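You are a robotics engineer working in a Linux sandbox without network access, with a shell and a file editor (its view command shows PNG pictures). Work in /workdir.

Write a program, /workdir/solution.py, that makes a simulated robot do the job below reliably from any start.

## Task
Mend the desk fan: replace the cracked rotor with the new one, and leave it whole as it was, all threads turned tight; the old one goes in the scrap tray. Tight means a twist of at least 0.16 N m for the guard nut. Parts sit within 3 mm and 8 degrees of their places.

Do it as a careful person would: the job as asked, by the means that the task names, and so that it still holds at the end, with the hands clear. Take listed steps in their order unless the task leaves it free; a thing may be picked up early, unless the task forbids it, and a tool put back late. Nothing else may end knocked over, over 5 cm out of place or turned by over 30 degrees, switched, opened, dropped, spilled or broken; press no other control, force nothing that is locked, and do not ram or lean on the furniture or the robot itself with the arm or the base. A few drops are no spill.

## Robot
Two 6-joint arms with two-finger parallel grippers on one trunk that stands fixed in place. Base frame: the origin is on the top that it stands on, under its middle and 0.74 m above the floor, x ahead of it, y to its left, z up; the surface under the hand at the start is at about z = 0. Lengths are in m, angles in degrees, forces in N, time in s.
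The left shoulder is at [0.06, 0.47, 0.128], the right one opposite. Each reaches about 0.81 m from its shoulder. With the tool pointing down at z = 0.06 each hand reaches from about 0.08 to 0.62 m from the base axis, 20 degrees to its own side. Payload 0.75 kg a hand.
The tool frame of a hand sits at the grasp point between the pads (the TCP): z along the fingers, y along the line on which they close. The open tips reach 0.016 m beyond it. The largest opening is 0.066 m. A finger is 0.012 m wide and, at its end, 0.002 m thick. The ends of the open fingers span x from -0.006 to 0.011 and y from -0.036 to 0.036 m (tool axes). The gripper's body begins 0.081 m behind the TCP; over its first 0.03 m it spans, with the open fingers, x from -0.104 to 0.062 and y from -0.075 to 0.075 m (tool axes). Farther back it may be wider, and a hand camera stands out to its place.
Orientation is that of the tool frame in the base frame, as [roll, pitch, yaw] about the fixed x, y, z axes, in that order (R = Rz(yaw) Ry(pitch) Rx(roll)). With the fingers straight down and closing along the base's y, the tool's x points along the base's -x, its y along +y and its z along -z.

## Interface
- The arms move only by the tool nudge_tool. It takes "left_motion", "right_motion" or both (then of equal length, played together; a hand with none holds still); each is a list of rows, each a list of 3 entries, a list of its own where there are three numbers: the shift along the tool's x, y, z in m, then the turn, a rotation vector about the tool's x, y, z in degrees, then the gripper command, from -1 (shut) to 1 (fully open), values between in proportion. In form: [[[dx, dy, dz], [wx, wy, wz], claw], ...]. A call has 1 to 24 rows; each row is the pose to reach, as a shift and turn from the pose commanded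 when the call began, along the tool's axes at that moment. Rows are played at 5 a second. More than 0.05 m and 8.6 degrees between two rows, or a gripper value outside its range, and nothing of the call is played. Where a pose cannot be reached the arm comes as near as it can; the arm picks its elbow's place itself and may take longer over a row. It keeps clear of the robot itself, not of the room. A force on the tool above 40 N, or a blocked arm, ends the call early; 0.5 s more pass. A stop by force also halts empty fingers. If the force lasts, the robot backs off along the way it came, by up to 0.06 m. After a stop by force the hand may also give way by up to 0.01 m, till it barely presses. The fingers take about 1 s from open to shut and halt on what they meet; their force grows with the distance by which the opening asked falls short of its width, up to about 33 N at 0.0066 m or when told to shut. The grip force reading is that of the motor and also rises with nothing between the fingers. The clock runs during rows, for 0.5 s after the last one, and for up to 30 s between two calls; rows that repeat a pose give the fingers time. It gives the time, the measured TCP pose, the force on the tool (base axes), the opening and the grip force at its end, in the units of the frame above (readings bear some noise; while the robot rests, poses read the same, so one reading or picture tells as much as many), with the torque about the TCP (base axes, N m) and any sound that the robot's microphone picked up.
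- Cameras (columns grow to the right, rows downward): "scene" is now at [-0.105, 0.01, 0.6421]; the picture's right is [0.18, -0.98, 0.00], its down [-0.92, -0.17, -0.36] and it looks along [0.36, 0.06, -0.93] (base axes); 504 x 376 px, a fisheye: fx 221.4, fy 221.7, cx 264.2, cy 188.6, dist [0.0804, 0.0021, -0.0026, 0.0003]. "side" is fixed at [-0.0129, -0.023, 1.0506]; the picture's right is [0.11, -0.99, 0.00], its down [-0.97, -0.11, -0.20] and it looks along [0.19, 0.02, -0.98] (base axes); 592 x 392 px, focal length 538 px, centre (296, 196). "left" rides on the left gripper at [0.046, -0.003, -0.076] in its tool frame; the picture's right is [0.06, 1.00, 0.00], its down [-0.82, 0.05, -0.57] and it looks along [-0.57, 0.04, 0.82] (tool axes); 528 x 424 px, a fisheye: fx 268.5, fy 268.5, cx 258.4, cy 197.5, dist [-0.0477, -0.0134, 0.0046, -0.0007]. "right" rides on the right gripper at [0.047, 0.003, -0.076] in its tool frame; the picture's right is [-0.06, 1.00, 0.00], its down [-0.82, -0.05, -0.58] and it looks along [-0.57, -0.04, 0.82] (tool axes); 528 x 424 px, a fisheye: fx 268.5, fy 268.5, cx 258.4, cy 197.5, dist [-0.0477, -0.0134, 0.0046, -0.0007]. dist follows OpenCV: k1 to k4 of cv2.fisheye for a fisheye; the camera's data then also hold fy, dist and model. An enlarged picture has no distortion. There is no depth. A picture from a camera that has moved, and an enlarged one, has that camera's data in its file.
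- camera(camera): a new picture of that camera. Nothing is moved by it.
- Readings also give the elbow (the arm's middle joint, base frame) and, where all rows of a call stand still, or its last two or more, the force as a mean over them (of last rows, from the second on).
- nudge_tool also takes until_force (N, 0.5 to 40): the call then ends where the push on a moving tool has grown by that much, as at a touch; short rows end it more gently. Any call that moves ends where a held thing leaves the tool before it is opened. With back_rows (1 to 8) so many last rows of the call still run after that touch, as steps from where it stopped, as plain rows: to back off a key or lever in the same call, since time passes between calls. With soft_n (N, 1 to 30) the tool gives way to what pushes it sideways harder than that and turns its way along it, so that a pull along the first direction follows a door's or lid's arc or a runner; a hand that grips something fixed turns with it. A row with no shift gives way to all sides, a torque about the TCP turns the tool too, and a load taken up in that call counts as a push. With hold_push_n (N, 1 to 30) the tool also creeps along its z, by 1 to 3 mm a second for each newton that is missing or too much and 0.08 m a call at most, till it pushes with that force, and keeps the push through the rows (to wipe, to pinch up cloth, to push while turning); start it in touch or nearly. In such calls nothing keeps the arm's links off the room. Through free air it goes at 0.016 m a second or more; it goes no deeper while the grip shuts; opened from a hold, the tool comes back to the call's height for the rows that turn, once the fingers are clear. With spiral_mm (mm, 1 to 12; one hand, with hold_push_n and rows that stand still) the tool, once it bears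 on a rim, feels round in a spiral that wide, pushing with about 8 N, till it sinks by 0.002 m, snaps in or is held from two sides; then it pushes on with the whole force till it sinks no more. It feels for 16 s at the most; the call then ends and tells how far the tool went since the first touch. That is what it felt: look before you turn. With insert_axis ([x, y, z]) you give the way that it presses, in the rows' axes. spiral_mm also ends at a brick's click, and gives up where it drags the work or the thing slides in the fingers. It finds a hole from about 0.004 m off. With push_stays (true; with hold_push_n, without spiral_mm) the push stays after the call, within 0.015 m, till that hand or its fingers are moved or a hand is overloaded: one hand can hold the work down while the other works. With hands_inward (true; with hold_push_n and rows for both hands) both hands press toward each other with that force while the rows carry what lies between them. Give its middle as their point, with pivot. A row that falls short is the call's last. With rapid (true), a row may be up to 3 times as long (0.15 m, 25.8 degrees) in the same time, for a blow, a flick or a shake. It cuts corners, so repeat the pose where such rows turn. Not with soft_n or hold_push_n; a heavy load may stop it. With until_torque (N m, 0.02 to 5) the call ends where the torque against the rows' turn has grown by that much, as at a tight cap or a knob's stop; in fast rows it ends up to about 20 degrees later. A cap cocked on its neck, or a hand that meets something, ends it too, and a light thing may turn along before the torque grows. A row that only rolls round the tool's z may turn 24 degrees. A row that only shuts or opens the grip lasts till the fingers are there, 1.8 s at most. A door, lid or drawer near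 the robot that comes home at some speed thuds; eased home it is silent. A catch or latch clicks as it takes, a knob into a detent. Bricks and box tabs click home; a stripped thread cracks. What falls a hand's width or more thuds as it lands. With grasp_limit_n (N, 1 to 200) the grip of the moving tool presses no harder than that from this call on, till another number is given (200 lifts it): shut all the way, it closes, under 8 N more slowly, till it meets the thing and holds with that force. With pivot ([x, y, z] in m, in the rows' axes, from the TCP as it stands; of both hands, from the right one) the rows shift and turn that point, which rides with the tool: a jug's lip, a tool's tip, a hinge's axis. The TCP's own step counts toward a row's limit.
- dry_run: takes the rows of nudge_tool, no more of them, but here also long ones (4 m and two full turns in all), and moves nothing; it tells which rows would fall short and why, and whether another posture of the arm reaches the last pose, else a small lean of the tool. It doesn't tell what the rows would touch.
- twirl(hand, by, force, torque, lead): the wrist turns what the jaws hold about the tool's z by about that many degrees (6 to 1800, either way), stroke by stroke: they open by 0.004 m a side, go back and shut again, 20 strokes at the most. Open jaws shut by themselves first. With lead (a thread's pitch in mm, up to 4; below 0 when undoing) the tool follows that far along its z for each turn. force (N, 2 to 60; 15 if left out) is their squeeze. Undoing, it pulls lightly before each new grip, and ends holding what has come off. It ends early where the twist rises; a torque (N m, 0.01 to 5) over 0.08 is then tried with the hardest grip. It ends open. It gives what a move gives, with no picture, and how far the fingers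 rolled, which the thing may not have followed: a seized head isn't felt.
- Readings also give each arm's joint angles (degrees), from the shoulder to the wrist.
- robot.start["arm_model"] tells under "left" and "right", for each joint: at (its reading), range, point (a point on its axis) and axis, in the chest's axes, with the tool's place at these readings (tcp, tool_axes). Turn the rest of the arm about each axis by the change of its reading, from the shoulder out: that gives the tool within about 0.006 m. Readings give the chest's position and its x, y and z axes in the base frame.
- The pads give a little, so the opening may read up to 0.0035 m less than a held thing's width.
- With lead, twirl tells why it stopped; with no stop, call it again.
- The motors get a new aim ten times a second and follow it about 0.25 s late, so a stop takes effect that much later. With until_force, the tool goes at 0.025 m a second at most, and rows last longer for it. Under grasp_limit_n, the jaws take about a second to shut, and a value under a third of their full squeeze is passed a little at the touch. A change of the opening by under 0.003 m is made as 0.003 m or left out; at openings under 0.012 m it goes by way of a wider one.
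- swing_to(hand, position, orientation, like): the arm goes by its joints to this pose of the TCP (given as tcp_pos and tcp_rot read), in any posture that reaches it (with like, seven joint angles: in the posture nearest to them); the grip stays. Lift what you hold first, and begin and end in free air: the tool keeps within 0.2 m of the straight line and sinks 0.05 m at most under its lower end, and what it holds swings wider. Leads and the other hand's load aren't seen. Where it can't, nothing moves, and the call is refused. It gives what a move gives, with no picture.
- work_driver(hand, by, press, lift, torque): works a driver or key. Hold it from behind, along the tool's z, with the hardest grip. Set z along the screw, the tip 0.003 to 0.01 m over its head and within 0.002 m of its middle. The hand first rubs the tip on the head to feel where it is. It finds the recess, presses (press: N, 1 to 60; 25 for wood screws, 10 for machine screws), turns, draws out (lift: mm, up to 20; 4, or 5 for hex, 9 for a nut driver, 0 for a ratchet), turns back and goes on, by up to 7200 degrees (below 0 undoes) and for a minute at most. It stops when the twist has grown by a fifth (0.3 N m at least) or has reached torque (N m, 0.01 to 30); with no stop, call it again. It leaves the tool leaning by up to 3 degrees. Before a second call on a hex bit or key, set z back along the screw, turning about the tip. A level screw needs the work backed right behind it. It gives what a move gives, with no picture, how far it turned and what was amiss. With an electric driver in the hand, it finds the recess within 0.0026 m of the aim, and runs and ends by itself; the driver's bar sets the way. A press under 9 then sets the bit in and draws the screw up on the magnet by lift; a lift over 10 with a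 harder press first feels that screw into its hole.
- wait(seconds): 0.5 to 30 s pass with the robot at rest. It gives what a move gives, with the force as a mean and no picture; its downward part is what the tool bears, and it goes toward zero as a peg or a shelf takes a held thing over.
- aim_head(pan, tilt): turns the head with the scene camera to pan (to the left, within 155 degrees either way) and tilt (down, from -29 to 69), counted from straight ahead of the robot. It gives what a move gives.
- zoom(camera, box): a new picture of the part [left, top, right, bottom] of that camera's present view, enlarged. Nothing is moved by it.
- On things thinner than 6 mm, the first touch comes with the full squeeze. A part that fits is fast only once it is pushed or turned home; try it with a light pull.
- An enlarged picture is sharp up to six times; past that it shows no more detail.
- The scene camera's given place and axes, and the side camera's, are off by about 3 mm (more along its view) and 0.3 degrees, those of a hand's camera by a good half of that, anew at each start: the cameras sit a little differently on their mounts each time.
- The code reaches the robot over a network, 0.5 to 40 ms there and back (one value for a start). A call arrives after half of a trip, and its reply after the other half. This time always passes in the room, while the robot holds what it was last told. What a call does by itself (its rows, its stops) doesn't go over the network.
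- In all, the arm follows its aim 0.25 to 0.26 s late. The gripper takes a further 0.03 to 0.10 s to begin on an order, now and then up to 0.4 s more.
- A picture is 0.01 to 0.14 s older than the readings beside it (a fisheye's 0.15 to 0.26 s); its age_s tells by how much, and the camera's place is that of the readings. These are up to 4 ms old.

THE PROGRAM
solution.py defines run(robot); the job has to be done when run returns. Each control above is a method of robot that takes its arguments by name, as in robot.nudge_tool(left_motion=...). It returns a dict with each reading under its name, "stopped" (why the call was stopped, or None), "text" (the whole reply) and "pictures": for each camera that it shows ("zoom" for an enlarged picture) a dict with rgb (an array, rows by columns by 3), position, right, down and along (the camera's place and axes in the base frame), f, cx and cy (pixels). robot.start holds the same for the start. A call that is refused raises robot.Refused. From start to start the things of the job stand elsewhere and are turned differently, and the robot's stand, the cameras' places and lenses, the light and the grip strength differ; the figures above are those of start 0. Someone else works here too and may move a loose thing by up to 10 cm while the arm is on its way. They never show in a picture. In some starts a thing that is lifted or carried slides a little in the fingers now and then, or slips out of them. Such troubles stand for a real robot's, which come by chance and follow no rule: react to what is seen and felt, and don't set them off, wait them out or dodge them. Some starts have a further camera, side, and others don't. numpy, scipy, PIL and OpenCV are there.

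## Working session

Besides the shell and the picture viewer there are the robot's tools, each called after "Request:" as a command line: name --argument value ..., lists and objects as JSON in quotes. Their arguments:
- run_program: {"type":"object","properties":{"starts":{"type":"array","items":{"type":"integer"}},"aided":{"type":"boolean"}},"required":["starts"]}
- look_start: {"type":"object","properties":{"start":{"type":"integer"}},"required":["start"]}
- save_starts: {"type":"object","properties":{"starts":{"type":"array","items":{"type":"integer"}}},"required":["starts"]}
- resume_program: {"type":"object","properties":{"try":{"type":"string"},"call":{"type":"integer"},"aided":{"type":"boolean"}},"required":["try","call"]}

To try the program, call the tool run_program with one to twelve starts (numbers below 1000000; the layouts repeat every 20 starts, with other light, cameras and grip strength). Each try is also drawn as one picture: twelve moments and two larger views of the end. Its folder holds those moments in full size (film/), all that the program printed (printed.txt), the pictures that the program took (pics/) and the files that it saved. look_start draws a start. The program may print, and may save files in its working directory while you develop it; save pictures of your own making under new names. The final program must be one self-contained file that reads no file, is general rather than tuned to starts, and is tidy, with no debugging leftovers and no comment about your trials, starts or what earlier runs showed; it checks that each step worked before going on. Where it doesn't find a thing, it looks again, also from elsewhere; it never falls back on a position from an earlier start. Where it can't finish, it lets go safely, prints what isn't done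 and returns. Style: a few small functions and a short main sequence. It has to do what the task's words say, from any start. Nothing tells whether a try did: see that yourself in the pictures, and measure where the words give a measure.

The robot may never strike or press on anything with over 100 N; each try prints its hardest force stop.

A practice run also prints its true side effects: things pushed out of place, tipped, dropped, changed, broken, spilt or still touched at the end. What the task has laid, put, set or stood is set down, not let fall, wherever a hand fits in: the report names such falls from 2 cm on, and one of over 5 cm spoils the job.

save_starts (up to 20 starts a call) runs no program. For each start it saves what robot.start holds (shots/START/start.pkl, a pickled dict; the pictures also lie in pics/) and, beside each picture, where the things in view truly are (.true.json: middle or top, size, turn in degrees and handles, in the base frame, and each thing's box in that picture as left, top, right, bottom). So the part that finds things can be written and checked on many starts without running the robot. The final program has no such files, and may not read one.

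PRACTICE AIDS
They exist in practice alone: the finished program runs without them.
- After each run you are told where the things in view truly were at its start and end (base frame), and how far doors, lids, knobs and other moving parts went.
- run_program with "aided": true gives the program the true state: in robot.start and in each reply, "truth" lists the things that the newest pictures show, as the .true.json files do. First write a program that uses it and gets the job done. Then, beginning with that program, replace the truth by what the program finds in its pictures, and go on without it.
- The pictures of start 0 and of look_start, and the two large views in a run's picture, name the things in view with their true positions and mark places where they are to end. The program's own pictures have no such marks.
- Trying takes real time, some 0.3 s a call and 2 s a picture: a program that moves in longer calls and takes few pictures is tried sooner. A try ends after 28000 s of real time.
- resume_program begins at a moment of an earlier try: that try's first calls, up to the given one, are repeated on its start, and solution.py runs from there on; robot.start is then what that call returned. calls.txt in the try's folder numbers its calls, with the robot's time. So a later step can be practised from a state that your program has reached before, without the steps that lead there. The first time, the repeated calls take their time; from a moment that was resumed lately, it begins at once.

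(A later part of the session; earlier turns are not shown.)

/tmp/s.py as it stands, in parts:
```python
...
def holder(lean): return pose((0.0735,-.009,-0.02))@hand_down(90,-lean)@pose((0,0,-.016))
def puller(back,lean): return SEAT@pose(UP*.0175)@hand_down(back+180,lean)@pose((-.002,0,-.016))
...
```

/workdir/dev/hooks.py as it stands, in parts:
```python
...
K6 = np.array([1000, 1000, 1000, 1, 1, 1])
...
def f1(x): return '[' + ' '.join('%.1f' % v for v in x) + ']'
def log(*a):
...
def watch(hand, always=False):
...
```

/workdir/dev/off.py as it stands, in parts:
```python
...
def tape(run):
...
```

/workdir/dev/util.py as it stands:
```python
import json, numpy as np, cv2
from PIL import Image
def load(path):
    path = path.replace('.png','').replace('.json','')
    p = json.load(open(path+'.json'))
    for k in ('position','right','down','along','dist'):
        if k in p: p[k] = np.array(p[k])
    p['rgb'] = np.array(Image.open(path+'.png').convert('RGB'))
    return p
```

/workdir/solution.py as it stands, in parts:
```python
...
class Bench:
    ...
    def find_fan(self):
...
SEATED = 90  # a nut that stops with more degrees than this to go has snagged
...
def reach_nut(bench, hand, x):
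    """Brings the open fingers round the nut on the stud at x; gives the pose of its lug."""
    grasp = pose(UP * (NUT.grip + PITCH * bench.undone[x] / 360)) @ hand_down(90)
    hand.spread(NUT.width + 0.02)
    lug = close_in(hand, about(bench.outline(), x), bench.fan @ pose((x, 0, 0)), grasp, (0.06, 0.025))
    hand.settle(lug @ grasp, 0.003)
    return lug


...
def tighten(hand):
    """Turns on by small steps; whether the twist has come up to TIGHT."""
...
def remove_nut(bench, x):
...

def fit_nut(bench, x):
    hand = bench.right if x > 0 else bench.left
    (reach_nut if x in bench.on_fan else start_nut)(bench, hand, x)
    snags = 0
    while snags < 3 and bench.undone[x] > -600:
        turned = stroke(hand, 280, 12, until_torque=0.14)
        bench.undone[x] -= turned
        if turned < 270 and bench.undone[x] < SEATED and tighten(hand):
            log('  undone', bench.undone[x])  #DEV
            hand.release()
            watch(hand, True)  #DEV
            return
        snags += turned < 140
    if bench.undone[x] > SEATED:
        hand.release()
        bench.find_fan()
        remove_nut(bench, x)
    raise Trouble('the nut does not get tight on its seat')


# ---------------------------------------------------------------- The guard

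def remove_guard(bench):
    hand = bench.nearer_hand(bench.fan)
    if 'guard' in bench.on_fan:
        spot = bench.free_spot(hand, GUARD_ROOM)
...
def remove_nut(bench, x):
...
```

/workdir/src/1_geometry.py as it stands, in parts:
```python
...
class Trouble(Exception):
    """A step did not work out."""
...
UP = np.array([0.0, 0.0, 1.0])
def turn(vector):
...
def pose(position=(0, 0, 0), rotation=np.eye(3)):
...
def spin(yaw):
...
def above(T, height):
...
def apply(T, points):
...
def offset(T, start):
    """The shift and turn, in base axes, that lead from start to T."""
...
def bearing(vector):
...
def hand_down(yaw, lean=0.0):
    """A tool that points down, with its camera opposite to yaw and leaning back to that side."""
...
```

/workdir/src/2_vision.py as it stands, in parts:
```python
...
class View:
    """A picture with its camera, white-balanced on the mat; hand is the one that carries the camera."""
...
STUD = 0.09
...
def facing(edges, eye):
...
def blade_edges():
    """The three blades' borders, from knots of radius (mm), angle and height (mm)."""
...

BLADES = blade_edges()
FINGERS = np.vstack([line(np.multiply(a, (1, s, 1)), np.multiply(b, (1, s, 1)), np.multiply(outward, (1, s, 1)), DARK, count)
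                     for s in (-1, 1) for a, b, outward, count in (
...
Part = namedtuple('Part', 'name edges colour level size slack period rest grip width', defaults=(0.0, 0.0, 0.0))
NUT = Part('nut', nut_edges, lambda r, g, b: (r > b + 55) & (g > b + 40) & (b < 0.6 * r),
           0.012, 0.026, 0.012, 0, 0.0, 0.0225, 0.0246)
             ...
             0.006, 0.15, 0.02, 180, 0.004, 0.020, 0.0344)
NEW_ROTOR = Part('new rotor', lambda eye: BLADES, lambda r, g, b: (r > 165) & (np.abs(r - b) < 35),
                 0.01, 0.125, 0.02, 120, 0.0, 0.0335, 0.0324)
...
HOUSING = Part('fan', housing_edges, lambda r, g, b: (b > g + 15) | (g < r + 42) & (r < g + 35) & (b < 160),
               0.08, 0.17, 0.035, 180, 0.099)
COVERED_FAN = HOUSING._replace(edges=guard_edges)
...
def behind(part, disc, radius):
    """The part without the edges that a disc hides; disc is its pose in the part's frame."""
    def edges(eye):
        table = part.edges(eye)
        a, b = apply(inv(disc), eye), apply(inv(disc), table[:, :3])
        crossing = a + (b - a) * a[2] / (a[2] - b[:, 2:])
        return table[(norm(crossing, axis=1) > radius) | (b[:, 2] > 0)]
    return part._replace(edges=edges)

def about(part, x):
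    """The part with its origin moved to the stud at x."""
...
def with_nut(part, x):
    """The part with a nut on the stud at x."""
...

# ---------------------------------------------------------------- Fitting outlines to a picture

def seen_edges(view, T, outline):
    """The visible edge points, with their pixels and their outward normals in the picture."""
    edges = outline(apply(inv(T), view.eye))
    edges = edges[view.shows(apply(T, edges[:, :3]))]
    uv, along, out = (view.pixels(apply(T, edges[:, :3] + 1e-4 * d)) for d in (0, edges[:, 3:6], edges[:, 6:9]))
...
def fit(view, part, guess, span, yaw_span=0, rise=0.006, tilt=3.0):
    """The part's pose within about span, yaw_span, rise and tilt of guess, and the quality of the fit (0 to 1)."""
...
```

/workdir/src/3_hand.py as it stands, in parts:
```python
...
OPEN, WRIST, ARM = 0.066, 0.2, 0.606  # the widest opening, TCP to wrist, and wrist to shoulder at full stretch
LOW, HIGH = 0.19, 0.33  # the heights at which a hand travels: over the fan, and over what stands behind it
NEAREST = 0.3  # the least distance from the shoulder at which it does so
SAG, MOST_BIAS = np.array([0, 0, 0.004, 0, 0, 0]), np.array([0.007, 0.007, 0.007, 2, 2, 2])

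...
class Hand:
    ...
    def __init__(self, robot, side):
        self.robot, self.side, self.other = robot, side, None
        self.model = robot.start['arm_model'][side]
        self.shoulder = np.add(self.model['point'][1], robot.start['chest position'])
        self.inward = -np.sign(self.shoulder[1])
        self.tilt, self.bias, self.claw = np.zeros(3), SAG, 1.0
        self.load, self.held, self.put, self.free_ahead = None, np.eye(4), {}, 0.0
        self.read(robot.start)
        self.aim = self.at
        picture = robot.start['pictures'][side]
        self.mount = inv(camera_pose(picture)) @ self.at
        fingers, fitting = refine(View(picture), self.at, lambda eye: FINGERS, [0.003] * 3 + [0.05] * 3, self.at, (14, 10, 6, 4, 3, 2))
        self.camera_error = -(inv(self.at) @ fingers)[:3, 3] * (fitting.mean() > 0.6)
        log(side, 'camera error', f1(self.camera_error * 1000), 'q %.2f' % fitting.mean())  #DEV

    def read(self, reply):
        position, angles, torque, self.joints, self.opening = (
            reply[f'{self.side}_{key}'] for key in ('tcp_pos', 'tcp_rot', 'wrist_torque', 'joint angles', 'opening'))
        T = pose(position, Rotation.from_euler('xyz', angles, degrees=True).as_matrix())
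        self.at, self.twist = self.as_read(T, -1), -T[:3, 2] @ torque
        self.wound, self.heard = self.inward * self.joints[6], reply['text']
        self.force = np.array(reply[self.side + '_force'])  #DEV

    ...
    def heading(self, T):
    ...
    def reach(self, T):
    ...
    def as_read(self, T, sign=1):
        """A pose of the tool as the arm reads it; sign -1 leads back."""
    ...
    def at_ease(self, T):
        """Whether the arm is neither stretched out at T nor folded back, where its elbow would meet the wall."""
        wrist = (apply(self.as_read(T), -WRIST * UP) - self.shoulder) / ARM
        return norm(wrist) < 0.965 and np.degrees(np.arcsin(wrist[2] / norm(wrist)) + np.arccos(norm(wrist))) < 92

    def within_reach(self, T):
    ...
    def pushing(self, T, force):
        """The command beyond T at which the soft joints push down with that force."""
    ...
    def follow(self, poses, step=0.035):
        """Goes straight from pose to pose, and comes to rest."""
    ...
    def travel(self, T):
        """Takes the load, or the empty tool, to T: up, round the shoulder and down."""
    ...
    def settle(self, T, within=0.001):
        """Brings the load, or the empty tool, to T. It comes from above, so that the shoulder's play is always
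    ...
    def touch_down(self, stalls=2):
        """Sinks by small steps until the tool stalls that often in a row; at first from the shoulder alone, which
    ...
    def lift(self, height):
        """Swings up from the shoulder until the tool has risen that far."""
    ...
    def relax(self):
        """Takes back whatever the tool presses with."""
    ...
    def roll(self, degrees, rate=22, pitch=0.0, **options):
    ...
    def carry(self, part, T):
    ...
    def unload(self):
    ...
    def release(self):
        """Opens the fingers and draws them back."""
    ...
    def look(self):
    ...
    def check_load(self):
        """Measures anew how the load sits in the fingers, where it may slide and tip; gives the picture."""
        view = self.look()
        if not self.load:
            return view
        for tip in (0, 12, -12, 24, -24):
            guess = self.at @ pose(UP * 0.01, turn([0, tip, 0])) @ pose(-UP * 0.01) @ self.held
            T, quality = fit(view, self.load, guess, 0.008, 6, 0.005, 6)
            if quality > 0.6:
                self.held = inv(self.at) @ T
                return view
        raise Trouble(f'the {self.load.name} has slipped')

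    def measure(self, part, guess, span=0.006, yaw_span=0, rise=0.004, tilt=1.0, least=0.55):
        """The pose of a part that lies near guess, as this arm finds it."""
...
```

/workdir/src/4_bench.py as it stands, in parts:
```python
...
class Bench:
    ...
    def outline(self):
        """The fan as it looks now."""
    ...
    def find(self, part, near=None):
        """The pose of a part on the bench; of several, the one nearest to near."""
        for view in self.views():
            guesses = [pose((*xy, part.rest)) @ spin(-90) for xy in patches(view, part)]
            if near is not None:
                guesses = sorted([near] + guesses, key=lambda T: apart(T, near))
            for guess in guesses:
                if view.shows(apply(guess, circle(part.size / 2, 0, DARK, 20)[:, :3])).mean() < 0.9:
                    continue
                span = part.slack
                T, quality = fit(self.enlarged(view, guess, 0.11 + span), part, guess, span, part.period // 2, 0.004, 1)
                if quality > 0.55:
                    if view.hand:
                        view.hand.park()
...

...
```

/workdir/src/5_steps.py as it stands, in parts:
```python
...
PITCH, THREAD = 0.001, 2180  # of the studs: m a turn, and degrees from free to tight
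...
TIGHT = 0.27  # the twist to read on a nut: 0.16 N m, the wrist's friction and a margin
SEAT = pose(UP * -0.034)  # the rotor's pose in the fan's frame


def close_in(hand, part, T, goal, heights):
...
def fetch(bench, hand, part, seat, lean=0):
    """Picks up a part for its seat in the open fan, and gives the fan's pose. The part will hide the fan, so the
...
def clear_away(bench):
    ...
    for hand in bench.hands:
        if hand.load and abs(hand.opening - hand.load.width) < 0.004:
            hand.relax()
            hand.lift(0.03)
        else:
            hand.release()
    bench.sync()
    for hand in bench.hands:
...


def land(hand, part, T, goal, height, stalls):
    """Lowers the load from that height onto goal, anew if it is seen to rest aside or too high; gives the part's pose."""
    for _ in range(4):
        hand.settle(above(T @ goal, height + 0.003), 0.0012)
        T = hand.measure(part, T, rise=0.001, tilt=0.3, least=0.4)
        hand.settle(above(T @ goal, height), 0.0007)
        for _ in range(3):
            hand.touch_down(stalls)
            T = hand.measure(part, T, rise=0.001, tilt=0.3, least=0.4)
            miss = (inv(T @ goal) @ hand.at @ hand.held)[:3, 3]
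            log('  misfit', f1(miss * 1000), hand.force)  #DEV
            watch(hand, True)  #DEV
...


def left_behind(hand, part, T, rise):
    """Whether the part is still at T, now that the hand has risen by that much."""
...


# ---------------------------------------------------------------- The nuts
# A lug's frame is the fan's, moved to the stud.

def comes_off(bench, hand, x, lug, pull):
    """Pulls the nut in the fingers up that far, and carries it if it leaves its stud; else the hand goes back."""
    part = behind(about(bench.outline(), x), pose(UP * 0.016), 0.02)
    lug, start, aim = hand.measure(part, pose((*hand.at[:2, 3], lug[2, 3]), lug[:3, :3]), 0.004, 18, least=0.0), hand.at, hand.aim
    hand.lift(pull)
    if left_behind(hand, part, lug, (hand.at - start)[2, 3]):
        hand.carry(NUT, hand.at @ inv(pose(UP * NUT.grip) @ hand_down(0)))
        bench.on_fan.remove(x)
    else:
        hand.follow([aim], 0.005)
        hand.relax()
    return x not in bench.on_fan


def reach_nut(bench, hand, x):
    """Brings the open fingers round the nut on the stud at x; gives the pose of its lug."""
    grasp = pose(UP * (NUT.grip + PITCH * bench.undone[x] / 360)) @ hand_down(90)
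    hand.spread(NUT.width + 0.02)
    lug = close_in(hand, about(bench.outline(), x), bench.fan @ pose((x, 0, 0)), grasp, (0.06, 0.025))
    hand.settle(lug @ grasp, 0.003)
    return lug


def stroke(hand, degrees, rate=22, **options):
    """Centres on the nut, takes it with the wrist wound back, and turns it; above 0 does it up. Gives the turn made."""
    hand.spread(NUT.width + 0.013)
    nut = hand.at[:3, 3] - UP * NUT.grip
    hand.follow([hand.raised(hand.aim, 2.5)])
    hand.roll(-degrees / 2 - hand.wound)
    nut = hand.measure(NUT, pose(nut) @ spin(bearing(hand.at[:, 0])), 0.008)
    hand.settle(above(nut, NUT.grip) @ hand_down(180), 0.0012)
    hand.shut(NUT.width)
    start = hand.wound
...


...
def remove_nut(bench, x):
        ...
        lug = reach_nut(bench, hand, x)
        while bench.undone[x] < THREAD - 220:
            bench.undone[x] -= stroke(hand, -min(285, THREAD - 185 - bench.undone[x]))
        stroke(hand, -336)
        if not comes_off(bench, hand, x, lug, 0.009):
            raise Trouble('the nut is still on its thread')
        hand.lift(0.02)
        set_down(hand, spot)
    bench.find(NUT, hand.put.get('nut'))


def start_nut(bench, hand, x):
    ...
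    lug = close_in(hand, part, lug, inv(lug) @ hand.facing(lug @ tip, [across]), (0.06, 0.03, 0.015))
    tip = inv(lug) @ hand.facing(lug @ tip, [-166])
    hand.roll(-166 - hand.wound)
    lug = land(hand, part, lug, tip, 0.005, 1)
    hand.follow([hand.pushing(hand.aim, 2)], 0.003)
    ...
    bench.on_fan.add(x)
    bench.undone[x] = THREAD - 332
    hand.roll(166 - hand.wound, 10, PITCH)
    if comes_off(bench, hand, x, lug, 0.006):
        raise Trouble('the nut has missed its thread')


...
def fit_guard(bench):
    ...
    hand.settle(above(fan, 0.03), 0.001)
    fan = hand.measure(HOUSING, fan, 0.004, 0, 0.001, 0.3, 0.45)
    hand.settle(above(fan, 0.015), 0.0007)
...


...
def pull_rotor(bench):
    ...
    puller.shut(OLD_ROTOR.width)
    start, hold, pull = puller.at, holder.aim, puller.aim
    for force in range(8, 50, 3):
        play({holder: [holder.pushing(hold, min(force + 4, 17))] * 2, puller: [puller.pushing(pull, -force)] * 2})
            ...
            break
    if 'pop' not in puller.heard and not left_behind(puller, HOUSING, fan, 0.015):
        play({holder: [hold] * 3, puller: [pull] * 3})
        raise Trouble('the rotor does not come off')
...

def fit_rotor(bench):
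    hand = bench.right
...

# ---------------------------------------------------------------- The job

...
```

Request:
run_program --starts '[7,8,3,12,13,14,15,16]' --aided true

```text
start 7: the program ran to its end; ended at 92 s after 71 calls; force stops 0; side effects: none; picture: runs/043_start7/film.png
truly, at the start (base frame, m): desk fan middle [0.301, -0.021, 0.053], turned -90.0 degrees; fan guard middle [0.301, -0.021, 0.104], turned -90.0 degrees; new rotor middle [0.3, -0.237, 0.014], turned -80.0 degrees; guard nut middle [0.301, 0.069, 0.106], turned -90.0 degrees; guard nut middle [0.3, -0.111, 0.106], turned -90.0 degrees; cracked rotor middle [0.299, -0.023, 0.078], turned -90.0 degrees; scrap tray top [0.286, 0.254, 0.004], turned -111.0 degrees; leaflet middle [0.511, -0.151, 0.133], turned -88.0 degrees; scrap tray middle [0.286, 0.254, 0.015], turned -111.0 degrees
truly, at the end (base frame, m): desk fan middle [0.301, -0.021, 0.053], turned -90.0 degrees; fan guard middle [0.301, -0.021, 0.104], turned -90.0 degrees; new rotor middle [0.3, -0.237, 0.014], turned -80.0 degrees; guard nut middle [0.301, 0.069, 0.106], turned -90.0 degrees; guard nut middle [0.3, -0.111, 0.106], turned -90.0 degrees; cracked rotor middle [0.299, -0.023, 0.078], turned -90.0 degrees; scrap tray top [0.286, 0.254, 0.004], turned -111.0 degrees; scrap tray middle [0.286, 0.254, 0.015], turned -111.0 degrees; leaflet middle [0.511, -0.151, 0.133], turned -88.0 degrees

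start 8: the program ran to its end; ended at 92 s after 70 calls; force stops 0; side effects: none; picture: runs/043_start8/film.png
truly, at the start (base frame, m): desk fan middle [0.206, 0.027, 0.053], turned -97.0 degrees; fan guard middle [0.206, 0.027, 0.104], turned -97.0 degrees; new rotor middle [0.168, -0.251, 0.014], turned -37.0 degrees; guard nut middle [0.216, 0.117, 0.106], turned -97.0 degrees; guard nut middle [0.196, -0.062, 0.106], turned -97.0 degrees; cracked rotor middle [0.204, 0.026, 0.078], turned -97.0 degrees; scrap tray top [0.265, 0.325, 0.004], turned -94.0 degrees; scrap tray middle [0.265, 0.325, 0.015], turned -94.0 degrees; leaflet middle [0.524, -0.015, 0.133], turned -96.0 degrees
truly, at the end (base frame, m): desk fan middle [0.206, 0.027, 0.053], turned -97.0 degrees; fan guard middle [0.206, 0.027, 0.104], turned -97.0 degrees; new rotor middle [0.168, -0.251, 0.014], turned -37.0 degrees; guard nut middle [0.216, 0.117, 0.106], turned -97.0 degrees; guard nut middle [0.196, -0.062, 0.106], turned -97.0 degrees; cracked rotor middle [0.204, 0.026, 0.078], turned -97.0 degrees; scrap tray top [0.265, 0.325, 0.004], turned -94.0 degrees; scrap tray middle [0.265, 0.325, 0.015], turned -94.0 degrees; leaflet middle [0.524, -0.015, 0.133], turned -96.0 degrees

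start 3: the program ran to its end; ended at 95 s after 71 calls; force stops 0; side effects: none; picture: runs/043_start3/film.png
truly, at the start (base frame, m): desk fan middle [0.201, -0.033, 0.053], turned -74.0 degrees; fan guard middle [0.201, -0.033, 0.104], turned -74.0 degrees; new rotor middle [0.147, -0.27, 0.014], turned -13.0 degrees; guard nut middle [0.177, 0.054, 0.106], turned -74.0 degrees; guard nut middle [0.226, -0.119, 0.106], turned -74.0 degrees; cracked rotor middle [0.2, -0.035, 0.078], turned -74.0 degrees; scrap tray top [0.199, 0.239, 0.004], turned -123.0 degrees; leaflet middle [0.51, 0.028, 0.133], turned -97.0 degrees; scrap tray middle [0.199, 0.239, 0.015], turned -123.0 degrees
truly, at the end (base frame, m): desk fan middle [0.201, -0.033, 0.053], turned -74.0 degrees; fan guard middle [0.201, -0.033, 0.104], turned -74.0 degrees; new rotor middle [0.147, -0.27, 0.014], turned -13.0 degrees; guard nut middle [0.177, 0.054, 0.106], turned -74.0 degrees; guard nut middle [0.226, -0.119, 0.106], turned -74.0 degrees; cracked rotor middle [0.2, -0.035, 0.078], turned -74.0 degrees; scrap tray top [0.199, 0.239, 0.004], turned -123.0 degrees; scrap tray middle [0.199, 0.239, 0.015], turned -123.0 degrees; leaflet middle [0.51, 0.028, 0.133], turned -97.0 degrees

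start 12: the program ran to its end; ended at 90 s after 70 calls; force stops 0; side effects: none; picture: runs/043_start12/film.png
truly, at the start (base frame, m): desk fan middle [0.282, -0.047, 0.053], turned -74.0 degrees; fan guard middle [0.282, -0.047, 0.104], turned -74.0 degrees; new rotor middle [0.276, -0.275, 0.014], turned 128.0 degrees; guard nut middle [0.257, 0.039, 0.106], turned -74.0 degrees; guard nut middle [0.307, -0.133, 0.106], turned -74.0 degrees; cracked rotor middle [0.281, -0.049, 0.078], turned -74.0 degrees; scrap tray top [0.193, 0.225, 0.004], turned -80.0 degrees; leaflet middle [0.52, 0.004, 0.133], turned -91.0 degrees; scrap tray middle [0.193, 0.225, 0.015], turned -80.0 degrees
truly, at the end (base frame, m): desk fan middle [0.282, -0.047, 0.053], turned -74.0 degrees; fan guard middle [0.282, -0.047, 0.104], turned -74.0 degrees; new rotor middle [0.276, -0.275, 0.014], turned 128.0 degrees; guard nut middle [0.257, 0.039, 0.106], turned -74.0 degrees; guard nut middle [0.307, -0.133, 0.106], turned -74.0 degrees; cracked rotor middle [0.281, -0.049, 0.078], turned -74.0 degrees; scrap tray top [0.193, 0.225, 0.004], turned -80.0 degrees; scrap tray middle [0.193, 0.225, 0.015], turned -80.0 degrees; leaflet middle [0.52, 0.004, 0.133], turned -91.0 degrees

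start 13: the program ran to its end; ended at 87 s after 71 calls; force stops 0; side effects: none; picture: runs/043_start13/film.png
truly, at the start (base frame, m): desk fan middle [0.315, -0.054, 0.053], turned -105.0 degrees; fan guard middle [0.315, -0.054, 0.104], turned -105.0 degrees; new rotor middle [0.146, -0.257, 0.014], turned -1.0 degrees; guard nut middle [0.338, 0.033, 0.106], turned -105.0 degrees; guard nut middle [0.292, -0.141, 0.106], turned -105.0 degrees; cracked rotor middle [0.313, -0.056, 0.078], turned -105.0 degrees; scrap tray top [0.29, 0.213, 0.004], turned -99.0 degrees; scrap tray middle [0.29, 0.213, 0.015], turned -99.0 degrees; leaflet middle [0.562, -0.047, 0.133], turned -90.0 degrees
truly, at the end (base frame, m): desk fan middle [0.315, -0.054, 0.053], turned -105.0 degrees; fan guard middle [0.315, -0.054, 0.104], turned -105.0 degrees; new rotor middle [0.146, -0.257, 0.014], turned -1.0 degrees; guard nut middle [0.338, 0.033, 0.106], turned -105.0 degrees; guard nut middle [0.292, -0.141, 0.106], turned -105.0 degrees; cracked rotor middle [0.313, -0.056, 0.078], turned -105.0 degrees; scrap tray top [0.29, 0.213, 0.004], turned -99.0 degrees; scrap tray middle [0.29, 0.213, 0.015], turned -99.0 degrees; leaflet middle [0.562, -0.047, 0.133], turned -90.0 degrees

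start 14: the program ran to its end; ended at 86 s after 69 calls; force stops 0; side effects: none; picture: runs/043_start14/film.png
truly, at the start (base frame, m): desk fan middle [0.367, 0.022, 0.053], turned -110.0 degrees; fan guard middle [0.367, 0.022, 0.104], turned -110.0 degrees; new rotor middle [0.346, -0.275, 0.014], turned -13.0 degrees; guard nut middle [0.398, 0.106, 0.106], turned -110.0 degrees; guard nut middle [0.337, -0.063, 0.106], turned -110.0 degrees; cracked rotor middle [0.365, 0.02, 0.078], turned -110.0 degrees; scrap tray top [0.347, 0.262, 0.004], turned -91.0 degrees; scrap tray middle [0.347, 0.262, 0.015], turned -91.0 degrees; leaflet middle [0.622, 0.042, 0.133], turned -90.0 degrees
truly, at the end (base frame, m): desk fan middle [0.367, 0.022, 0.053], turned -110.0 degrees; fan guard middle [0.367, 0.022, 0.104], turned -110.0 degrees; new rotor middle [0.346, -0.275, 0.014], turned -13.0 degrees; guard nut middle [0.398, 0.106, 0.106], turned -110.0 degrees; guard nut middle [0.337, -0.063, 0.106], turned -110.0 degrees; cracked rotor middle [0.365, 0.02, 0.078], turned -110.0 degrees; scrap tray top [0.347, 0.262, 0.004], turned -91.0 degrees; scrap tray middle [0.347, 0.262, 0.015], turned -91.0 degrees; leaflet middle [0.622, 0.042, 0.133], turned -90.0 degrees

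start 15: the program ran to its end; ended at 90 s after 71 calls; force stops 0; side effects: none; picture: runs/043_start15/film.png
truly, at the start (base frame, m): desk fan middle [0.303, -0.092, 0.053], turned -102.0 degrees; fan guard middle [0.303, -0.092, 0.104], turned -102.0 degrees; new rotor middle [0.198, -0.312, 0.014], turned -120.0 degrees; guard nut middle [0.322, -0.004, 0.106], turned -102.0 degrees; guard nut middle [0.284, -0.18, 0.106], turned -102.0 degrees; cracked rotor middle [0.301, -0.094, 0.078], turned -102.0 degrees; scrap tray top [0.211, 0.193, 0.004], turned -122.0 degrees; leaflet middle [0.572, -0.091, 0.133], turned -82.0 degrees; scrap tray middle [0.211, 0.193, 0.015], turned -122.0 degrees
truly, at the end (base frame, m): desk fan middle [0.303, -0.092, 0.053], turned -102.0 degrees; fan guard middle [0.303, -0.092, 0.104], turned -102.0 degrees; new rotor middle [0.198, -0.312, 0.014], turned -120.0 degrees; guard nut middle [0.322, -0.004, 0.106], turned -102.0 degrees; guard nut middle [0.284, -0.18, 0.106], turned -102.0 degrees; cracked rotor middle [0.301, -0.094, 0.078], turned -102.0 degrees; scrap tray top [0.211, 0.193, 0.004], turned -122.0 degrees; leaflet middle [0.572, -0.091, 0.133], turned -82.0 degrees; scrap tray middle [0.211, 0.193, 0.015], turned -122.0 degrees

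start 16: the program ran to its end; ended at 88 s after 69 calls; force stops 0; side effects: none; picture: runs/043_start16/film.png
truly, at the start (base frame, m): desk fan middle [0.345, 0.054, 0.053], turned -59.0 degrees; fan guard middle [0.345, 0.054, 0.104], turned -59.0 degrees; new rotor middle [0.367, -0.19, 0.014], turned -82.0 degrees; guard nut middle [0.298, 0.131, 0.106], turned -59.0 degrees; guard nut middle [0.391, -0.023, 0.106], turned -59.0 degrees; cracked rotor middle [0.344, 0.052, 0.078], turned -59.0 degrees; scrap tray top [0.32, 0.318, 0.004], turned -80.0 degrees; scrap tray middle [0.32, 0.318, 0.015], turned -80.0 degrees; leaflet middle [0.614, 0.083, 0.133], turned -87.0 degrees
truly, at the end (base frame, m): desk fan middle [0.345, 0.054, 0.053], turned -59.0 degrees; fan guard middle [0.345, 0.054, 0.104], turned -59.0 degrees; new rotor middle [0.367, -0.19, 0.014], turned -82.0 degrees; guard nut middle [0.298, 0.131, 0.106], turned -59.0 degrees; guard nut middle [0.391, -0.023, 0.106], turned -59.0 degrees; cracked rotor middle [0.344, 0.052, 0.078], turned -59.0 degrees; scrap tray top [0.32, 0.318, 0.004], turned -80.0 degrees; scrap tray middle [0.32, 0.318, 0.015], turned -80.0 degrees; leaflet middle [0.614, 0.083, 0.133], turned -87.0 degrees
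```

```bash
cd /workdir; grep -h 'AXIS' runs/043*/log.txt | cut -c10-220; cat > /tmp/a.py <<'EOF'
exec(open('/workdir/dev/off.py').read())
# where do the pads sit in x? look at in-hand nut x in full runs
for run in sorted(glob.glob('runs/04[01]*')):
    L=open(run+'/log.txt').read().split('\n')
    print(run, [l.split(' d ')[1].split(']')[0][1:].split()[:3] for l in L if 'fit nut' in l and int(l.split(' n ')[1].split()[0])<36][:1])
EOF
```

```text
 AXIS right [1.9 -0.5] two [1.5 -0.4] res [-0.4 0.5 0.0 -0.2 0.7 0.5 -0.3 -0.3 0.2 -0.2 -0.1 -0.2] cam [-1.8 -1.4 1.2] reach 0.42
 AXIS left [0.3 -0.1] two [0.5 -0.2] res [-0.0 0.1 -0.3 -0.1 0.1 0.2 -0.3 -0.2 0.1 -0.2 0.4 0.2] cam [-2.0 0.2 1.5] reach 0.47
 AXIS right [0.6 -0.1] two [0.7 -0.2] res [-0.4 0.1 -0.0 -0.1 0.3 0.0 0.1 0.1 0.4 -0.4 -0.5 0.2] cam [0.5 -1.4 0.1] reach 0.40
 AXIS left [1.4 0.9] two [1.5 0.8] res [0.1 -0.1 -0.0 0.0 -0.0 -0.1 -0.2 -0.1 0.0 0.1 0.1 0.1] cam [0.3 1.7 2.2] reach 0.52
 AXIS right [1.5 -0.2] two [1.3 -0.1] res [0.2 0.6 -0.1 -0.4 0.1 -0.1 -0.3 -0.0 -0.1 -0.4 0.2 0.3] cam [1.2 0.1 -3.7] reach 0.49
 AXIS left [0.4 -0.3] two [0.2 -0.6] res [0.3 -0.3 -0.4 0.1 0.1 0.0 0.3 -0.3 -0.2 0.1 -0.1 0.3] cam [-0.1 -0.4 1.5] reach 0.50
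 AXIS right [1.3 0.5] two [1.5 0.4] res [0.1 0.3 -0.0 -0.2 -0.0 -0.7 -0.2 -0.0 0.1 -0.3 0.0 0.8] cam [-1.6 1.2 2.4] reach 0.37
 AXIS left [1.7 -0.6] two [2.0 -0.7] res [-0.1 0.2 0.1 0.1 -0.3 -0.3 -0.2 0.2 0.0 -0.4 0.4 0.2] cam [-0.6 -0.9 4.0] reach 0.54
 AXIS right [0.7 0.4] two [0.7 0.3] res [0.1 0.2 0.0 -0.1 0.1 -0.2 -0.0 -0.0 -0.1 -0.1 -0.1 0.2] cam [-0.4 0.8 2.7] reach 0.56
 AXIS left [2.0 0.3] two [1.9 0.1] res [-0.0 0.0 -0.1 0.1 -0.2 -0.3 0.4 0.2 -0.0 -0.4 -0.1 0.3] cam [0.9 2.2 -0.4] reach 0.41
 AXIS right [0.7 0.2] two [0.9 0.3] res [-0.1 0.1 -0.1 -0.4 -0.2 0.1 0.1 -0.1 0.3 -0.3 0.0 0.6] cam [1.5 1.3 -0.6] reach 0.39
 AXIS left [1.8 0.0] two [1.9 -0.1] res [0.0 0.2 -0.2 -0.2 -0.0 -0.1 -0.4 0.0 0.1 -0.3 0.4 0.3] cam [1.5 0.5 -0.1] reach 0.44
 AXIS right [0.7 -0.4] two [0.6 -0.2] res [-0.1 0.5 0.2 -0.2 0.1 -0.1 -0.3 -0.4 -0.1 -0.2 0.2 0.4] cam [0.2 0.6 0.5] reach 0.43
 AXIS left [1.5 0.9] two [1.6 0.9] res [-0.2 0.0 0.0 0.1 0.2 0.0 -0.0 -0.0 0.0 -0.1 -0.0 -0.1] cam [-0.1 1.9 3.3] reach 0.47
 AXIS right [1.7 -0.4] two [1.7 -0.3] res [-0.3 0.2 -0.1 -0.3 0.1 -0.0 -0.3 0.1 0.6 -0.3 -0.1 0.3] cam [-2.6 1.4 -2.1] reach 0.43
 AXIS left [0.9 -0.5] two [1.1 -0.7] res [-0.5 0.1 0.1 0.1 -0.0 -0.1 -0.0 -0.2 0.2 -0.3 0.2 0.4] cam [-1.4 1.0 1.4] reach 0.39
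```

```bash
cd /workdir
python3 - <<'EOF'
import re
def sub(f, a, b, n=1):
    s=open(f).read(); assert s.count(a)>=1, (f,a); 
    assert n!=1 or s.count(a)==1, (f,a,s.count(a))
    open(f,'w').write(s.replace(a,b))
h='src/3_hand.py'; s='src/5_steps.py'; v='src/2_vision.py'
sub(h,'''        """Whether the arm is neither stretched out at T nor folded back, where its elbow would meet the wall."""
        wrist = (apply(self.as_read(T), -WRIST * UP) - self.shoulder) / ARM
        return norm(wrist) < 0.965 and np.degrees(np.arcsin(wrist[2] / norm(wrist)) + np.arccos(norm(wrist))) < 92
''','''        """Whether at T the arm is not stretched out, not folded back toward the wall, and not bent too far at the wrist."""
        T = self.as_read(T)
        wrist = (apply(T, -WRIST * UP) - self.shoulder) / ARM
        rise, fold = np.degrees([np.arcsin(wrist[2] / norm(wrist)), np.arccos(min(norm(wrist), 1))])
        forearm = turn(UP * bearing(wrist)) @ turn([0, fold - rise, 0])[:, 0]
        return fold > 15 and rise + fold < 92 and forearm @ T[:3, 2] > np.cos(np.radians(119))
''')
sub(h,'''        self.wound, self.heard = self.inward * self.joints[6], reply['text']
''','''        self.wound = self.inward * self.joints[6]
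        self.heard |= {sound for sound in ('pop', 'snap') if sound in reply['text']}
''')
sub(h,'''self.tilt, self.bias, self.claw = np.zeros(3), SAG, 1.0''','''self.tilt, self.bias, self.claw, self.heard = np.zeros(3), SAG, 1.0, set()''')
sub(h,'''        for tip in (0, 12, -12, 24, -24):
            guess = self.at @ pose(UP * 0.01, turn([0, tip, 0])) @ pose(-UP * 0.01) @ self.held
            T, quality = fit(view, self.load, guess, 0.008, 6, 0.005, 6)
            if quality > 0.6:
                self.held = inv(self.at) @ T
                return view
        raise Trouble(f'the {self.load.name} has slipped')

    def measure(self, part, guess, span=0.006, yaw_span=0, rise=0.004, tilt=1.0, least=0.55):''','''        T, quality = None, 0.0
        for tip in (0, 12, -12, 24, -24):
            if quality < 0.65:
                guess = self.at @ pose(UP * 0.01, turn([0, tip, 0])) @ pose(-UP * 0.01) @ self.held
                T, quality = max((T, quality), fit(view, self.load, guess, 0.008, 6, 0.005, 6), key=lambda found: found[1])
        if quality < FAIR:
            raise Trouble(f'the {self.load.name} has slipped')
        self.held = inv(self.at) @ T
        return view

    def measure(self, part, guess, span=0.006, yaw_span=0, rise=0.004, tilt=1.0, least=FAIR):''')
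sub(v,'''# ---------------------------------------------------------------- Fitting outlines to a picture

''','''# ---------------------------------------------------------------- Fitting outlines to a picture

FAIR, GOOD = 0.42, 0.55  # the share of an outline that has to fit: where the part is expected, and where it is sought


''')
sub('src/4_bench.py','if quality > 0.55:','if quality > GOOD:')
sub(v,'''BLADES = blade_edges()
''','''def hidden(edges, eye, disc, radius):
    """Which edge points lie behind a disc with that pose."""
    a, b = apply(inv(disc), eye), apply(inv(disc), edges[:, :3])
    return (norm(a + (b - a) * a[2] / (a[2] - b[:, 2:]), axis=1) < radius) & (b[:, 2] < 0)


def rotor_edges(eye):
    return BLADES[~hidden(BLADES, eye, pose(UP * 0.028), 0.019)]


BLADES = blade_edges()
''')
sub(v,"Part('new rotor', lambda eye: BLADES,","Part('new rotor', rotor_edges,")
sub(v,'''    def edges(eye):
        table = part.edges(eye)
        a, b = apply(inv(disc), eye), apply(inv(disc), table[:, :3])
        crossing = a + (b - a) * a[2] / (a[2] - b[:, 2:])
        return table[(norm(crossing, axis=1) > radius) | (b[:, 2] > 0)]
''','''    def edges(eye):
        table = part.edges(eye)
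        return table[~hidden(table, eye, disc, radius)]
''')
sub(s,'''        if hand.load and abs(hand.opening - hand.load.width) < 0.004:
            hand.relax()
            hand.lift(0.03)
        else:
            hand.release()
''','''        if hand.load and abs(hand.opening - hand.load.width) > 0.004:
            hand.unload()
        if hand.at[2, 3] < LOW and hand.load:
            hand.relax()
            hand.lift(0.03)
        elif hand.at[2, 3] < LOW:
            hand.release()
''')
sub(s,"T = hand.measure(part, T, rise=0.001, tilt=0.3, least=0.4)","T = hand.measure(part, T, rise=0.001, tilt=0.3)",2)
sub(s,"fan = hand.measure(HOUSING, fan, 0.004, 0, 0.001, 0.3, 0.45)","fan = hand.measure(HOUSING, fan, 0.004, 0, 0.001, 0.3)")
a=open(s).read()
i,j=a.index('def left_behind'),a.index('def reach_nut')
a=a[:i]+'''# ---------------------------------------------------------------- The nuts
# A lug's frame is the fan's, moved to the stud.

def hangs_on(hand, part, lug, x, rise):
    """Whether the lug has come up with the hand, which has risen that far; the fan then tips over its foot's far rim."""
    view, rim = hand.look(), pose((-np.sign(x) * (STUD + FOOT), 0, -HOUSING.rest))
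    tipped = (lug @ rim @ pose(rotation=turn([0, np.degrees(z / rim[0, 3]), 0])) @ inv(rim) for z in (0, rise / 2, rise))
    T, quality = max((fit(view, part, pose((*lug[:2, 3], P[2, 3]), P[:3, :3]), 0.008, 6, 0.002, 1.5) for P in tipped),
                     key=lambda found: found[1])
    log('  behind', f1([1000 * (T - lug)[2, 3], 1000 * rise]), 'q %.2f' % quality)  #DEV
    watch(hand, True)  #DEV
    return quality > GOOD and (T - lug)[2, 3] > 0.6 * rise


def comes_off(bench, hand, x, lug):
    """Pulls lightly at the nut in the fingers, and carries it if it leaves its stud; else the hand goes back."""
    part = behind(about(bench.outline(), x), pose(UP * 0.016), 0.02)
    lug = hand.measure(part, pose((*hand.at[:2, 3], lug[2, 3]), lug[:3, :3]), 0.006, 18, least=0.0)
    start, aim = hand.at, hand.aim
    for pull in (0.006, 0.011):
        hand.lift(pull)
        if hangs_on(hand, part, lug, x, (hand.at - start)[2, 3]):
            hand.follow([aim], 0.005)
            hand.relax()
            return False
    hand.carry(NUT, hand.at @ inv(pose(UP * NUT.grip) @ hand_down(0)))
    bench.on_fan.remove(x)
    return True


'''+a[j:]
open(s,'w').write(a)
sub(s,'''    hand.roll(-degrees / 2 - hand.wound)
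''','''    hand.roll((140 if degrees > 0 else -WOUND) - degrees - hand.wound)
''')
sub(s,'''    hand.settle(above(nut, NUT.grip) @ hand_down(180), 0.0012)
''','''    hand.settle(above(nut, NUT.grip) @ hand_down(180) @ pose(-ROLL_AXIS))
''')
sub(s,'''        while bench.undone[x] < THREAD - 220:
            bench.undone[x] -= stroke(hand, -min(285, THREAD - 185 - bench.undone[x]))
        stroke(hand, -336)
        if not comes_off(bench, hand, x, lug, 0.009):
            raise Trouble('the nut is still on its thread')
        hand.lift(0.02)
''','''        for goal in np.arange(THREAD + 140, bench.undone[x] + 20, -2 * WOUND)[::-1]:
            bench.undone[x] -= stroke(hand, bench.undone[x] - goal)
        if not comes_off(bench, hand, x, lug):
            bench.undone[x] = THREAD - 40
            raise Trouble('the nut is still on its thread')
        hand.lift(0.012)
''')
sub(s,'''    tip = inv(lug) @ hand.facing(lug @ tip, [-166])
    hand.roll(-166 - hand.wound)
''','''    tip = inv(lug) @ hand.facing(lug @ tip, [-WOUND])
    hand.roll(-WOUND - hand.wound)
''')
sub(s,'''    bench.undone[x] = THREAD - 332
    hand.roll(166 - hand.wound, 10, PITCH)
    if comes_off(bench, hand, x, lug, 0.006):''','''    bench.undone[x] = THREAD - 2 * WOUND
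    hand.roll(WOUND - hand.wound, 10, PITCH)
    if comes_off(bench, hand, x, lug):''')
sub(s,'''SEAT = pose(UP * -0.034)  # the rotor's pose in the fan's frame
''','''SEAT = pose(UP * -0.034)  # the rotor's pose in the fan's frame
FOOT = 0.06  # the radius of the fan's foot
''')
sub(h,'''SAG, MOST_BIAS =''','''WOUND, ROLL_AXIS = 166, np.array([0.0014, 0, 0])  # how far the wrist rolls either way, and about which point of the tool
SAG, MOST_BIAS =''')
sub(s,'''    if 'pop' not in puller.heard and not left_behind(puller, HOUSING, fan, 0.015):
''','''    if 'pop' not in puller.heard:
''')
sub(s,'''    start, hold, pull = puller.at, holder.aim, puller.aim
''','''    start, hold, pull, puller.heard = puller.at, holder.aim, puller.aim, set()
''')
EOF
grep -n 'heard' src/*.py; python3 - <<'EOF'
exec(open('/workdir/dev/off.py').read())
print(repr(start(0)['text'][:1500]))
t=tape('041_start6'); print(t[280][2]['text'])
EOF
```

```text
src/3_hand.py:52:        self.tilt, self.bias, self.claw, self.heard = np.zeros(3), SAG, 1.0, set()
src/3_hand.py:68:        self.heard |= {sound for sound in ('pop', 'snap') if sound in reply['text']}
src/5_steps.py:283:    start, hold, pull, puller.heard = puller.at, holder.aim, puller.aim, set()
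src/5_steps.py:287:        if 'pop' in puller.heard or (puller.at - start)[2, 3] > 0.015:
src/5_steps.py:289:    if 'pop' not in puller.heard:
src/5_steps.py:328:        if 'snap' in hand.heard:
'time_s: 0.0\nleft_tcp_pos: [0.345, 0.0838, 0.2622]\nleft_tcp_rot: [179.4, -0.5, 179.9]\nleft_force: [0.6, 0.0, -0.5]\nleft_wrist_torque: [0.0, -0.03, 0.0]\nleft_opening: 0.066\nleft_finger_force: 0.1\nleft_joint angles: [53.6, 29.9, 0.0, 40.0, 0.1, 111.0, 53.5]\nleft_elbow: [0.1789, 0.308, 0.359]\nright_tcp_pos: [0.3184, -0.1563, 0.2896]\nright_tcp_rot: [-179.7, -0.5, -179.9]\nright_force: [0.5, -0.7, -0.3]\nright_wrist_torque: [-0.02, 0.01, 0.01]\nright_opening: 0.066\nright_finger_force: 0.1\nright_joint angles: [50.5, 11.7, 0.0, 62.9, 0.2, 106.0, 50.4]\nright_elbow: [0.1361, -0.3781, 0.41]\nchest position: [-0.0002, 0.0001, 0.1279]\nchest axes: [[1.0, 0.0, 0.0], [0.0, 1.0, 0.0], [0.0, 0.0, 1.0]]\nhead pan, tilt: [10.3, 68.8]'
time_s: 435.0
left_tcp_pos: [0.2675, -0.0438, 0.1118]
left_tcp_rot: [-178.0, 27.7, 134.8]
left_force: [0.7, 2.1, -9.8]
left_wrist_torque: [0.73, 0.16, 0.13]
left_opening: 0.0324
left_finger_force: 33.0
left_joint angles: [71.6, 24.8, 0.0, 82.0, -13.7, 48.1, 32.8]
left_elbow: [0.1171, 0.299, 0.3751]
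right_tcp_pos: [0.2505, -0.1118, 0.0877]
right_tcp_rot: [-176.8, -39.8, 160.9]
right_force: [2.9, -2.8, 31.8]
right_wrist_torque: [-0.14, -0.2, -0.17]
right_opening: 0.0041
right_finger_force: 33.1
right_joint angles: [46.1, 25.8, 0.0, 90.2, 33.9, 87.1, 55.2]
right_elbow: [0.1881, -0.337, 0.372]
left joints allow a turn about the tool's z of: [200.0, -140.0]
right joints allow a turn about the tool's z of: [120.0, -230.0]
chest position: [-0.0, 0.0, 0.128]
chest axes: [[1.0, 0.0, 0.0002], [0.0, 1.0, -0.0001], [-0.0002, 0.0001, 1.0]]
head pan, tilt: [0.0, 62.0]
heard: pop
```

```bash
cd /workdir; cat > dev/ed.py <<'EOF'
def sub(f, a, b, n=1):
    s=open(f).read(); assert s.count(a)==n, (f,a,s.count(a))
    open(f,'w').write(s.replace(a,b))
def cut(f, a, b, new):
    s=open(f).read(); i=s.index(a); j=s.index(b,i) if b else len(s)
    open(f,'w').write(s[:i]+new+s[j:])
G,V,H,B,S=(f'/workdir/src/{n}.py' for n in ('1_geometry','2_vision','3_hand','4_bench','5_steps'))
EOF
python3 - <<'EOF'
exec(open('dev/ed.py').read())
sub(S,'''    for _ in range(4):
        hand.settle(above(T @ goal, height + 0.003), 0.0012)''','''    hand.heard = set()
    for _ in range(4):
        hand.settle(above(T @ goal, height + 0.003), 0.0012)''')
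sub(S,'''            hand.touch_down(stalls)
            T = hand''','''            hand.touch_down(stalls)
            if 'snap' in hand.heard:
                return T
            T = hand''')
cut(S,'def fit_rotor','# ---------------------------------------------------------------- The job','''def press_home(hand):
    start = hand.aim
    for force in range(3, 33, 3):
        if 'snap' in hand.heard:
            return
        hand.follow([hand.pushing(start, force)], 0.004)
        log('  press', force, f1(offset(hand.at, start) * K6), hand.force)  #DEV
    raise Trouble('the rotor does not snap home')


def fit_rotor(bench):
    hand = bench.right
    if 'new rotor' in bench.on_fan:
        return
    seat = SEAT @ spin(hand.heading(bench.fan) - bearing(bench.fan[:, 1]))
    fan = fetch(bench, hand, NEW_ROTOR, seat, np.clip(150 * (hand.reach(bench.fan) - 0.5), 0, 20))
    seat = inv(fan) @ hand.facing(fan @ SEAT)
    hand.travel(above(fan @ seat, 0.06))
    hand.check_load()
    hand.settle(above(fan @ seat, 0.04), 0.002)
    fan = hand.measure(HOUSING, fan, rise=0.002, tilt=0.5)
    try:
        land(hand, HOUSING, fan, seat, 0.023, 2)
        press_home(hand)
    finally:
        if 'snap' in hand.heard:
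            hand.unload()
            bench.on_fan.add('new rotor')
    hand.release()
    watch(hand, True)  #DEV


''')
EOF
cat > /tmp/a.py <<'EOF'
exec(open('/workdir/dev/off.py').read())
P=pickle.load(open('/tmp/pairs.pkl','rb'))
def mk(d):
    v=View.__new__(View); vars(v).update(d); return v
log_fit=lambda *a: None; watch=lambda *a: None
for run,n,a,b,Ta,Tb,qa,qb,guess,tr in P:
    a,b=mk(a),mk(b)
    stuck=not tr.split("('d nut'")[0].strip(' ,').endswith(' 0)')
    if qa<.4: continue
    first=(n<100 or (n>400 and [m for r,m,*_ in P if r==run and m>400][0]==n))
    x=STUD if first else -STUD
    part=COVERED_FAN
    for y in ([x,-x] if (n<100 or (n>400 and not first)) else [x]): part=with_nut(part,y)
    part=behind(about(part,x),pose(UP*.016),.02)
    class Hd: look=staticmethod(lambda: b)
    lug,q=fit(a,part,guess,.006,18,.004,1.)
    print(run,n,'STUCK' if stuck else 'free ','%.2f'%q,end=' ')
    hangs_on(Hd,part,lug,x,(b.tool-a.tool)[2,3])
EOF
time python3 /tmp/a.py | sort -k3,3
```

```text
040_start0 428 STUCK 0.93    behind [8.7 8.6] q 0.88
040_start0 523 STUCK 0.76    behind [10.2 9.9] q 0.76
040_start1 517 STUCK 0.94    behind [2.8 8.8] q 0.94
040_start1 633 STUCK 0.61    behind [4.6 8.6] q 0.72
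040_start19 464 STUCK 0.69    behind [7.9 7.8] q 0.68
040_start19 561 STUCK 0.94    behind [7.6 10.0] q 0.95
040_start2 516 STUCK 0.95    behind [6.4 8.7] q 0.95
040_start2 629 STUCK 0.67    behind [5.5 8.6] q 0.79
041_start6 604 STUCK 0.85    behind [9.2 8.8] q 0.88
041_start6 739 STUCK 0.69    behind [7.7 8.7] q 0.86
041_start7 499 STUCK 0.85    behind [5.8 8.7] q 0.80
041_start7 607 STUCK 0.89    behind [1.6 6.4] q 0.90
041_start8 469 STUCK 0.95    behind [7.1 9.8] q 0.95
041_start8 582 STUCK 0.87    behind [6.8 9.2] q 0.89
040_start0 151 free  0.83    behind [-0.0 9.6] q 0.80
040_start0 64 free  0.73    behind [0.0 11.2] q 0.76
040_start1 154 free  0.79    behind [4.5 10.9] q 0.86
040_start1 64 free  0.94    behind [3.4 11.0] q 0.95
040_start19 154 free  0.84    behind [0.6 13.8] q 0.85
040_start19 67 free  0.63    behind [7.0 14.2] q 0.66
040_start2 158 free  0.86    behind [-0.2 15.0] q 0.90
040_start2 65 free  0.87    behind [0.7 11.0] q 0.93
041_start10 85 free  0.77    behind [-0.0 11.7] q 0.85
041_start11 177 free  0.79    behind [-0.2 12.5] q 0.80
041_start11 78 free  0.63    behind [0.0 13.5] q 0.70
041_start3 78 free  0.60    behind [0.1 11.5] q 0.69
041_start4 180 free  0.90    behind [3.2 10.3] q 0.94
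041_start4 80 free  0.27    behind [5.2 11.0] q 0.33
041_start6 181 free  0.83    behind [4.6 10.3] q 0.83
041_start6 77 free  0.94    behind [0.3 11.1] q 0.93
041_start7 189 free  0.90    behind [-0.1 11.3] q 0.93
041_start7 82 free  0.83    behind [-0.1 11.1] q 0.85
041_start8 178 free  0.94    behind [-0.1 11.1] q 0.94
041_start8 80 free  0.84    behind [0.2 9.5] q 0.86
041_start9 182 free  0.91    behind [4.3 13.7] q 0.94
041_start9 82 free  0.65    behind [10.2 10.4] q 0.69
real	0m24.025s
user	0m22.562s
sys	0m0.924s
```

```bash
cd /workdir; python3 - <<'EOF'
exec(open('dev/ed.py').read())
cut(S,'def hangs_on','def reach_nut','''def lift_off(bench, hand, x, lug):
    """Lifts the nut in the fingers and carries it; but if the fan is seen to hang on, puts it back."""
    part, start, aim = behind(about(bench.outline(), x), pose(UP * 0.016), 0.016), hand.at, hand.aim
    lug = pose((*start[:2, 3], lug[2, 3]), lug[:3, :3])
    hand.lift(0.026)
    view, rise = hand.look(), (hand.at - start)[2, 3]
    tipped = pose((*hand.at[:2, 3], lug[2, 3] + rise), lug[:3, :3] @ turn([0, -np.sign(x) * np.degrees(rise / (STUD + FOOT)), 0]))
    standing, hanging = (fit(view, part, T, 0.01, 18, 0.004, 3)[1] for T in (lug, tipped))
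    log('  behind', 'standing %.2f hanging %.2f' % (standing, hanging))  #DEV
    watch(hand, True)  #DEV
    if hanging > max(standing, FAIR):
        hand.follow([aim], 0.004)
        raise Trouble('the nut is still on its thread')
    hand.carry(NUT, hand.at @ inv(pose(UP * NUT.grip) @ hand_down(0)))
    bench.on_fan.remove(x)


''')
sub(S,'''        if not comes_off(bench, hand, x, lug):
            bench.undone[x] = THREAD - 40
            raise Trouble('the nut is still on its thread')
        hand.lift(0.012)
''','''        bench.undone[x] = THREAD - 40
        lift_off(bench, hand, x, lug)
''')
sub(S,'''    if comes_off(bench, hand, x, lug):
        raise Trouble('the nut has missed its thread')
''','''    return lug
''')
cut(S,'def fit_nut','# ---------------------------------------------------------------- The guard','''def fit_nut(bench, x):
    hand = bench.right if x > 0 else bench.left
    lug = (reach_nut if x in bench.on_fan else start_nut)(bench, hand, x)
    snags = 0
    while snags < 3:
        turned = stroke(hand, 280, 12, until_torque=0.14)
        bench.undone[x] -= turned
        if turned < 270 and bench.undone[x] < SEATED and tighten(hand):
            log('  undone', bench.undone[x])  #DEV
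            hand.release()
            watch(hand, True)  #DEV
            return
        snags += turned < 140
        if bench.undone[x] < -THREAD / 2:
            bench.undone[x] = 0
            lift_off(bench, hand, x, lug)
            raise Trouble('the nut has missed its thread')
    if bench.undone[x] > SEATED:
        hand.release()
        bench.find_fan()
        remove_nut(bench, x)
    raise Trouble('the nut does not get tight on its seat')


''')
EOF
python3 dev/mk.py; cat >> solution.py <<'EOF'
_lift = lift_off
def lift_off(bench, hand, x, lug):
    global THREAD
    try: _lift(bench, hand, x, lug)
    except Trouble:
        THREAD += 100; raise
    THREAD = 1940
    return
THREAD = 1940
STOP_AT = 2
EOF
```

```text
(no output)
```

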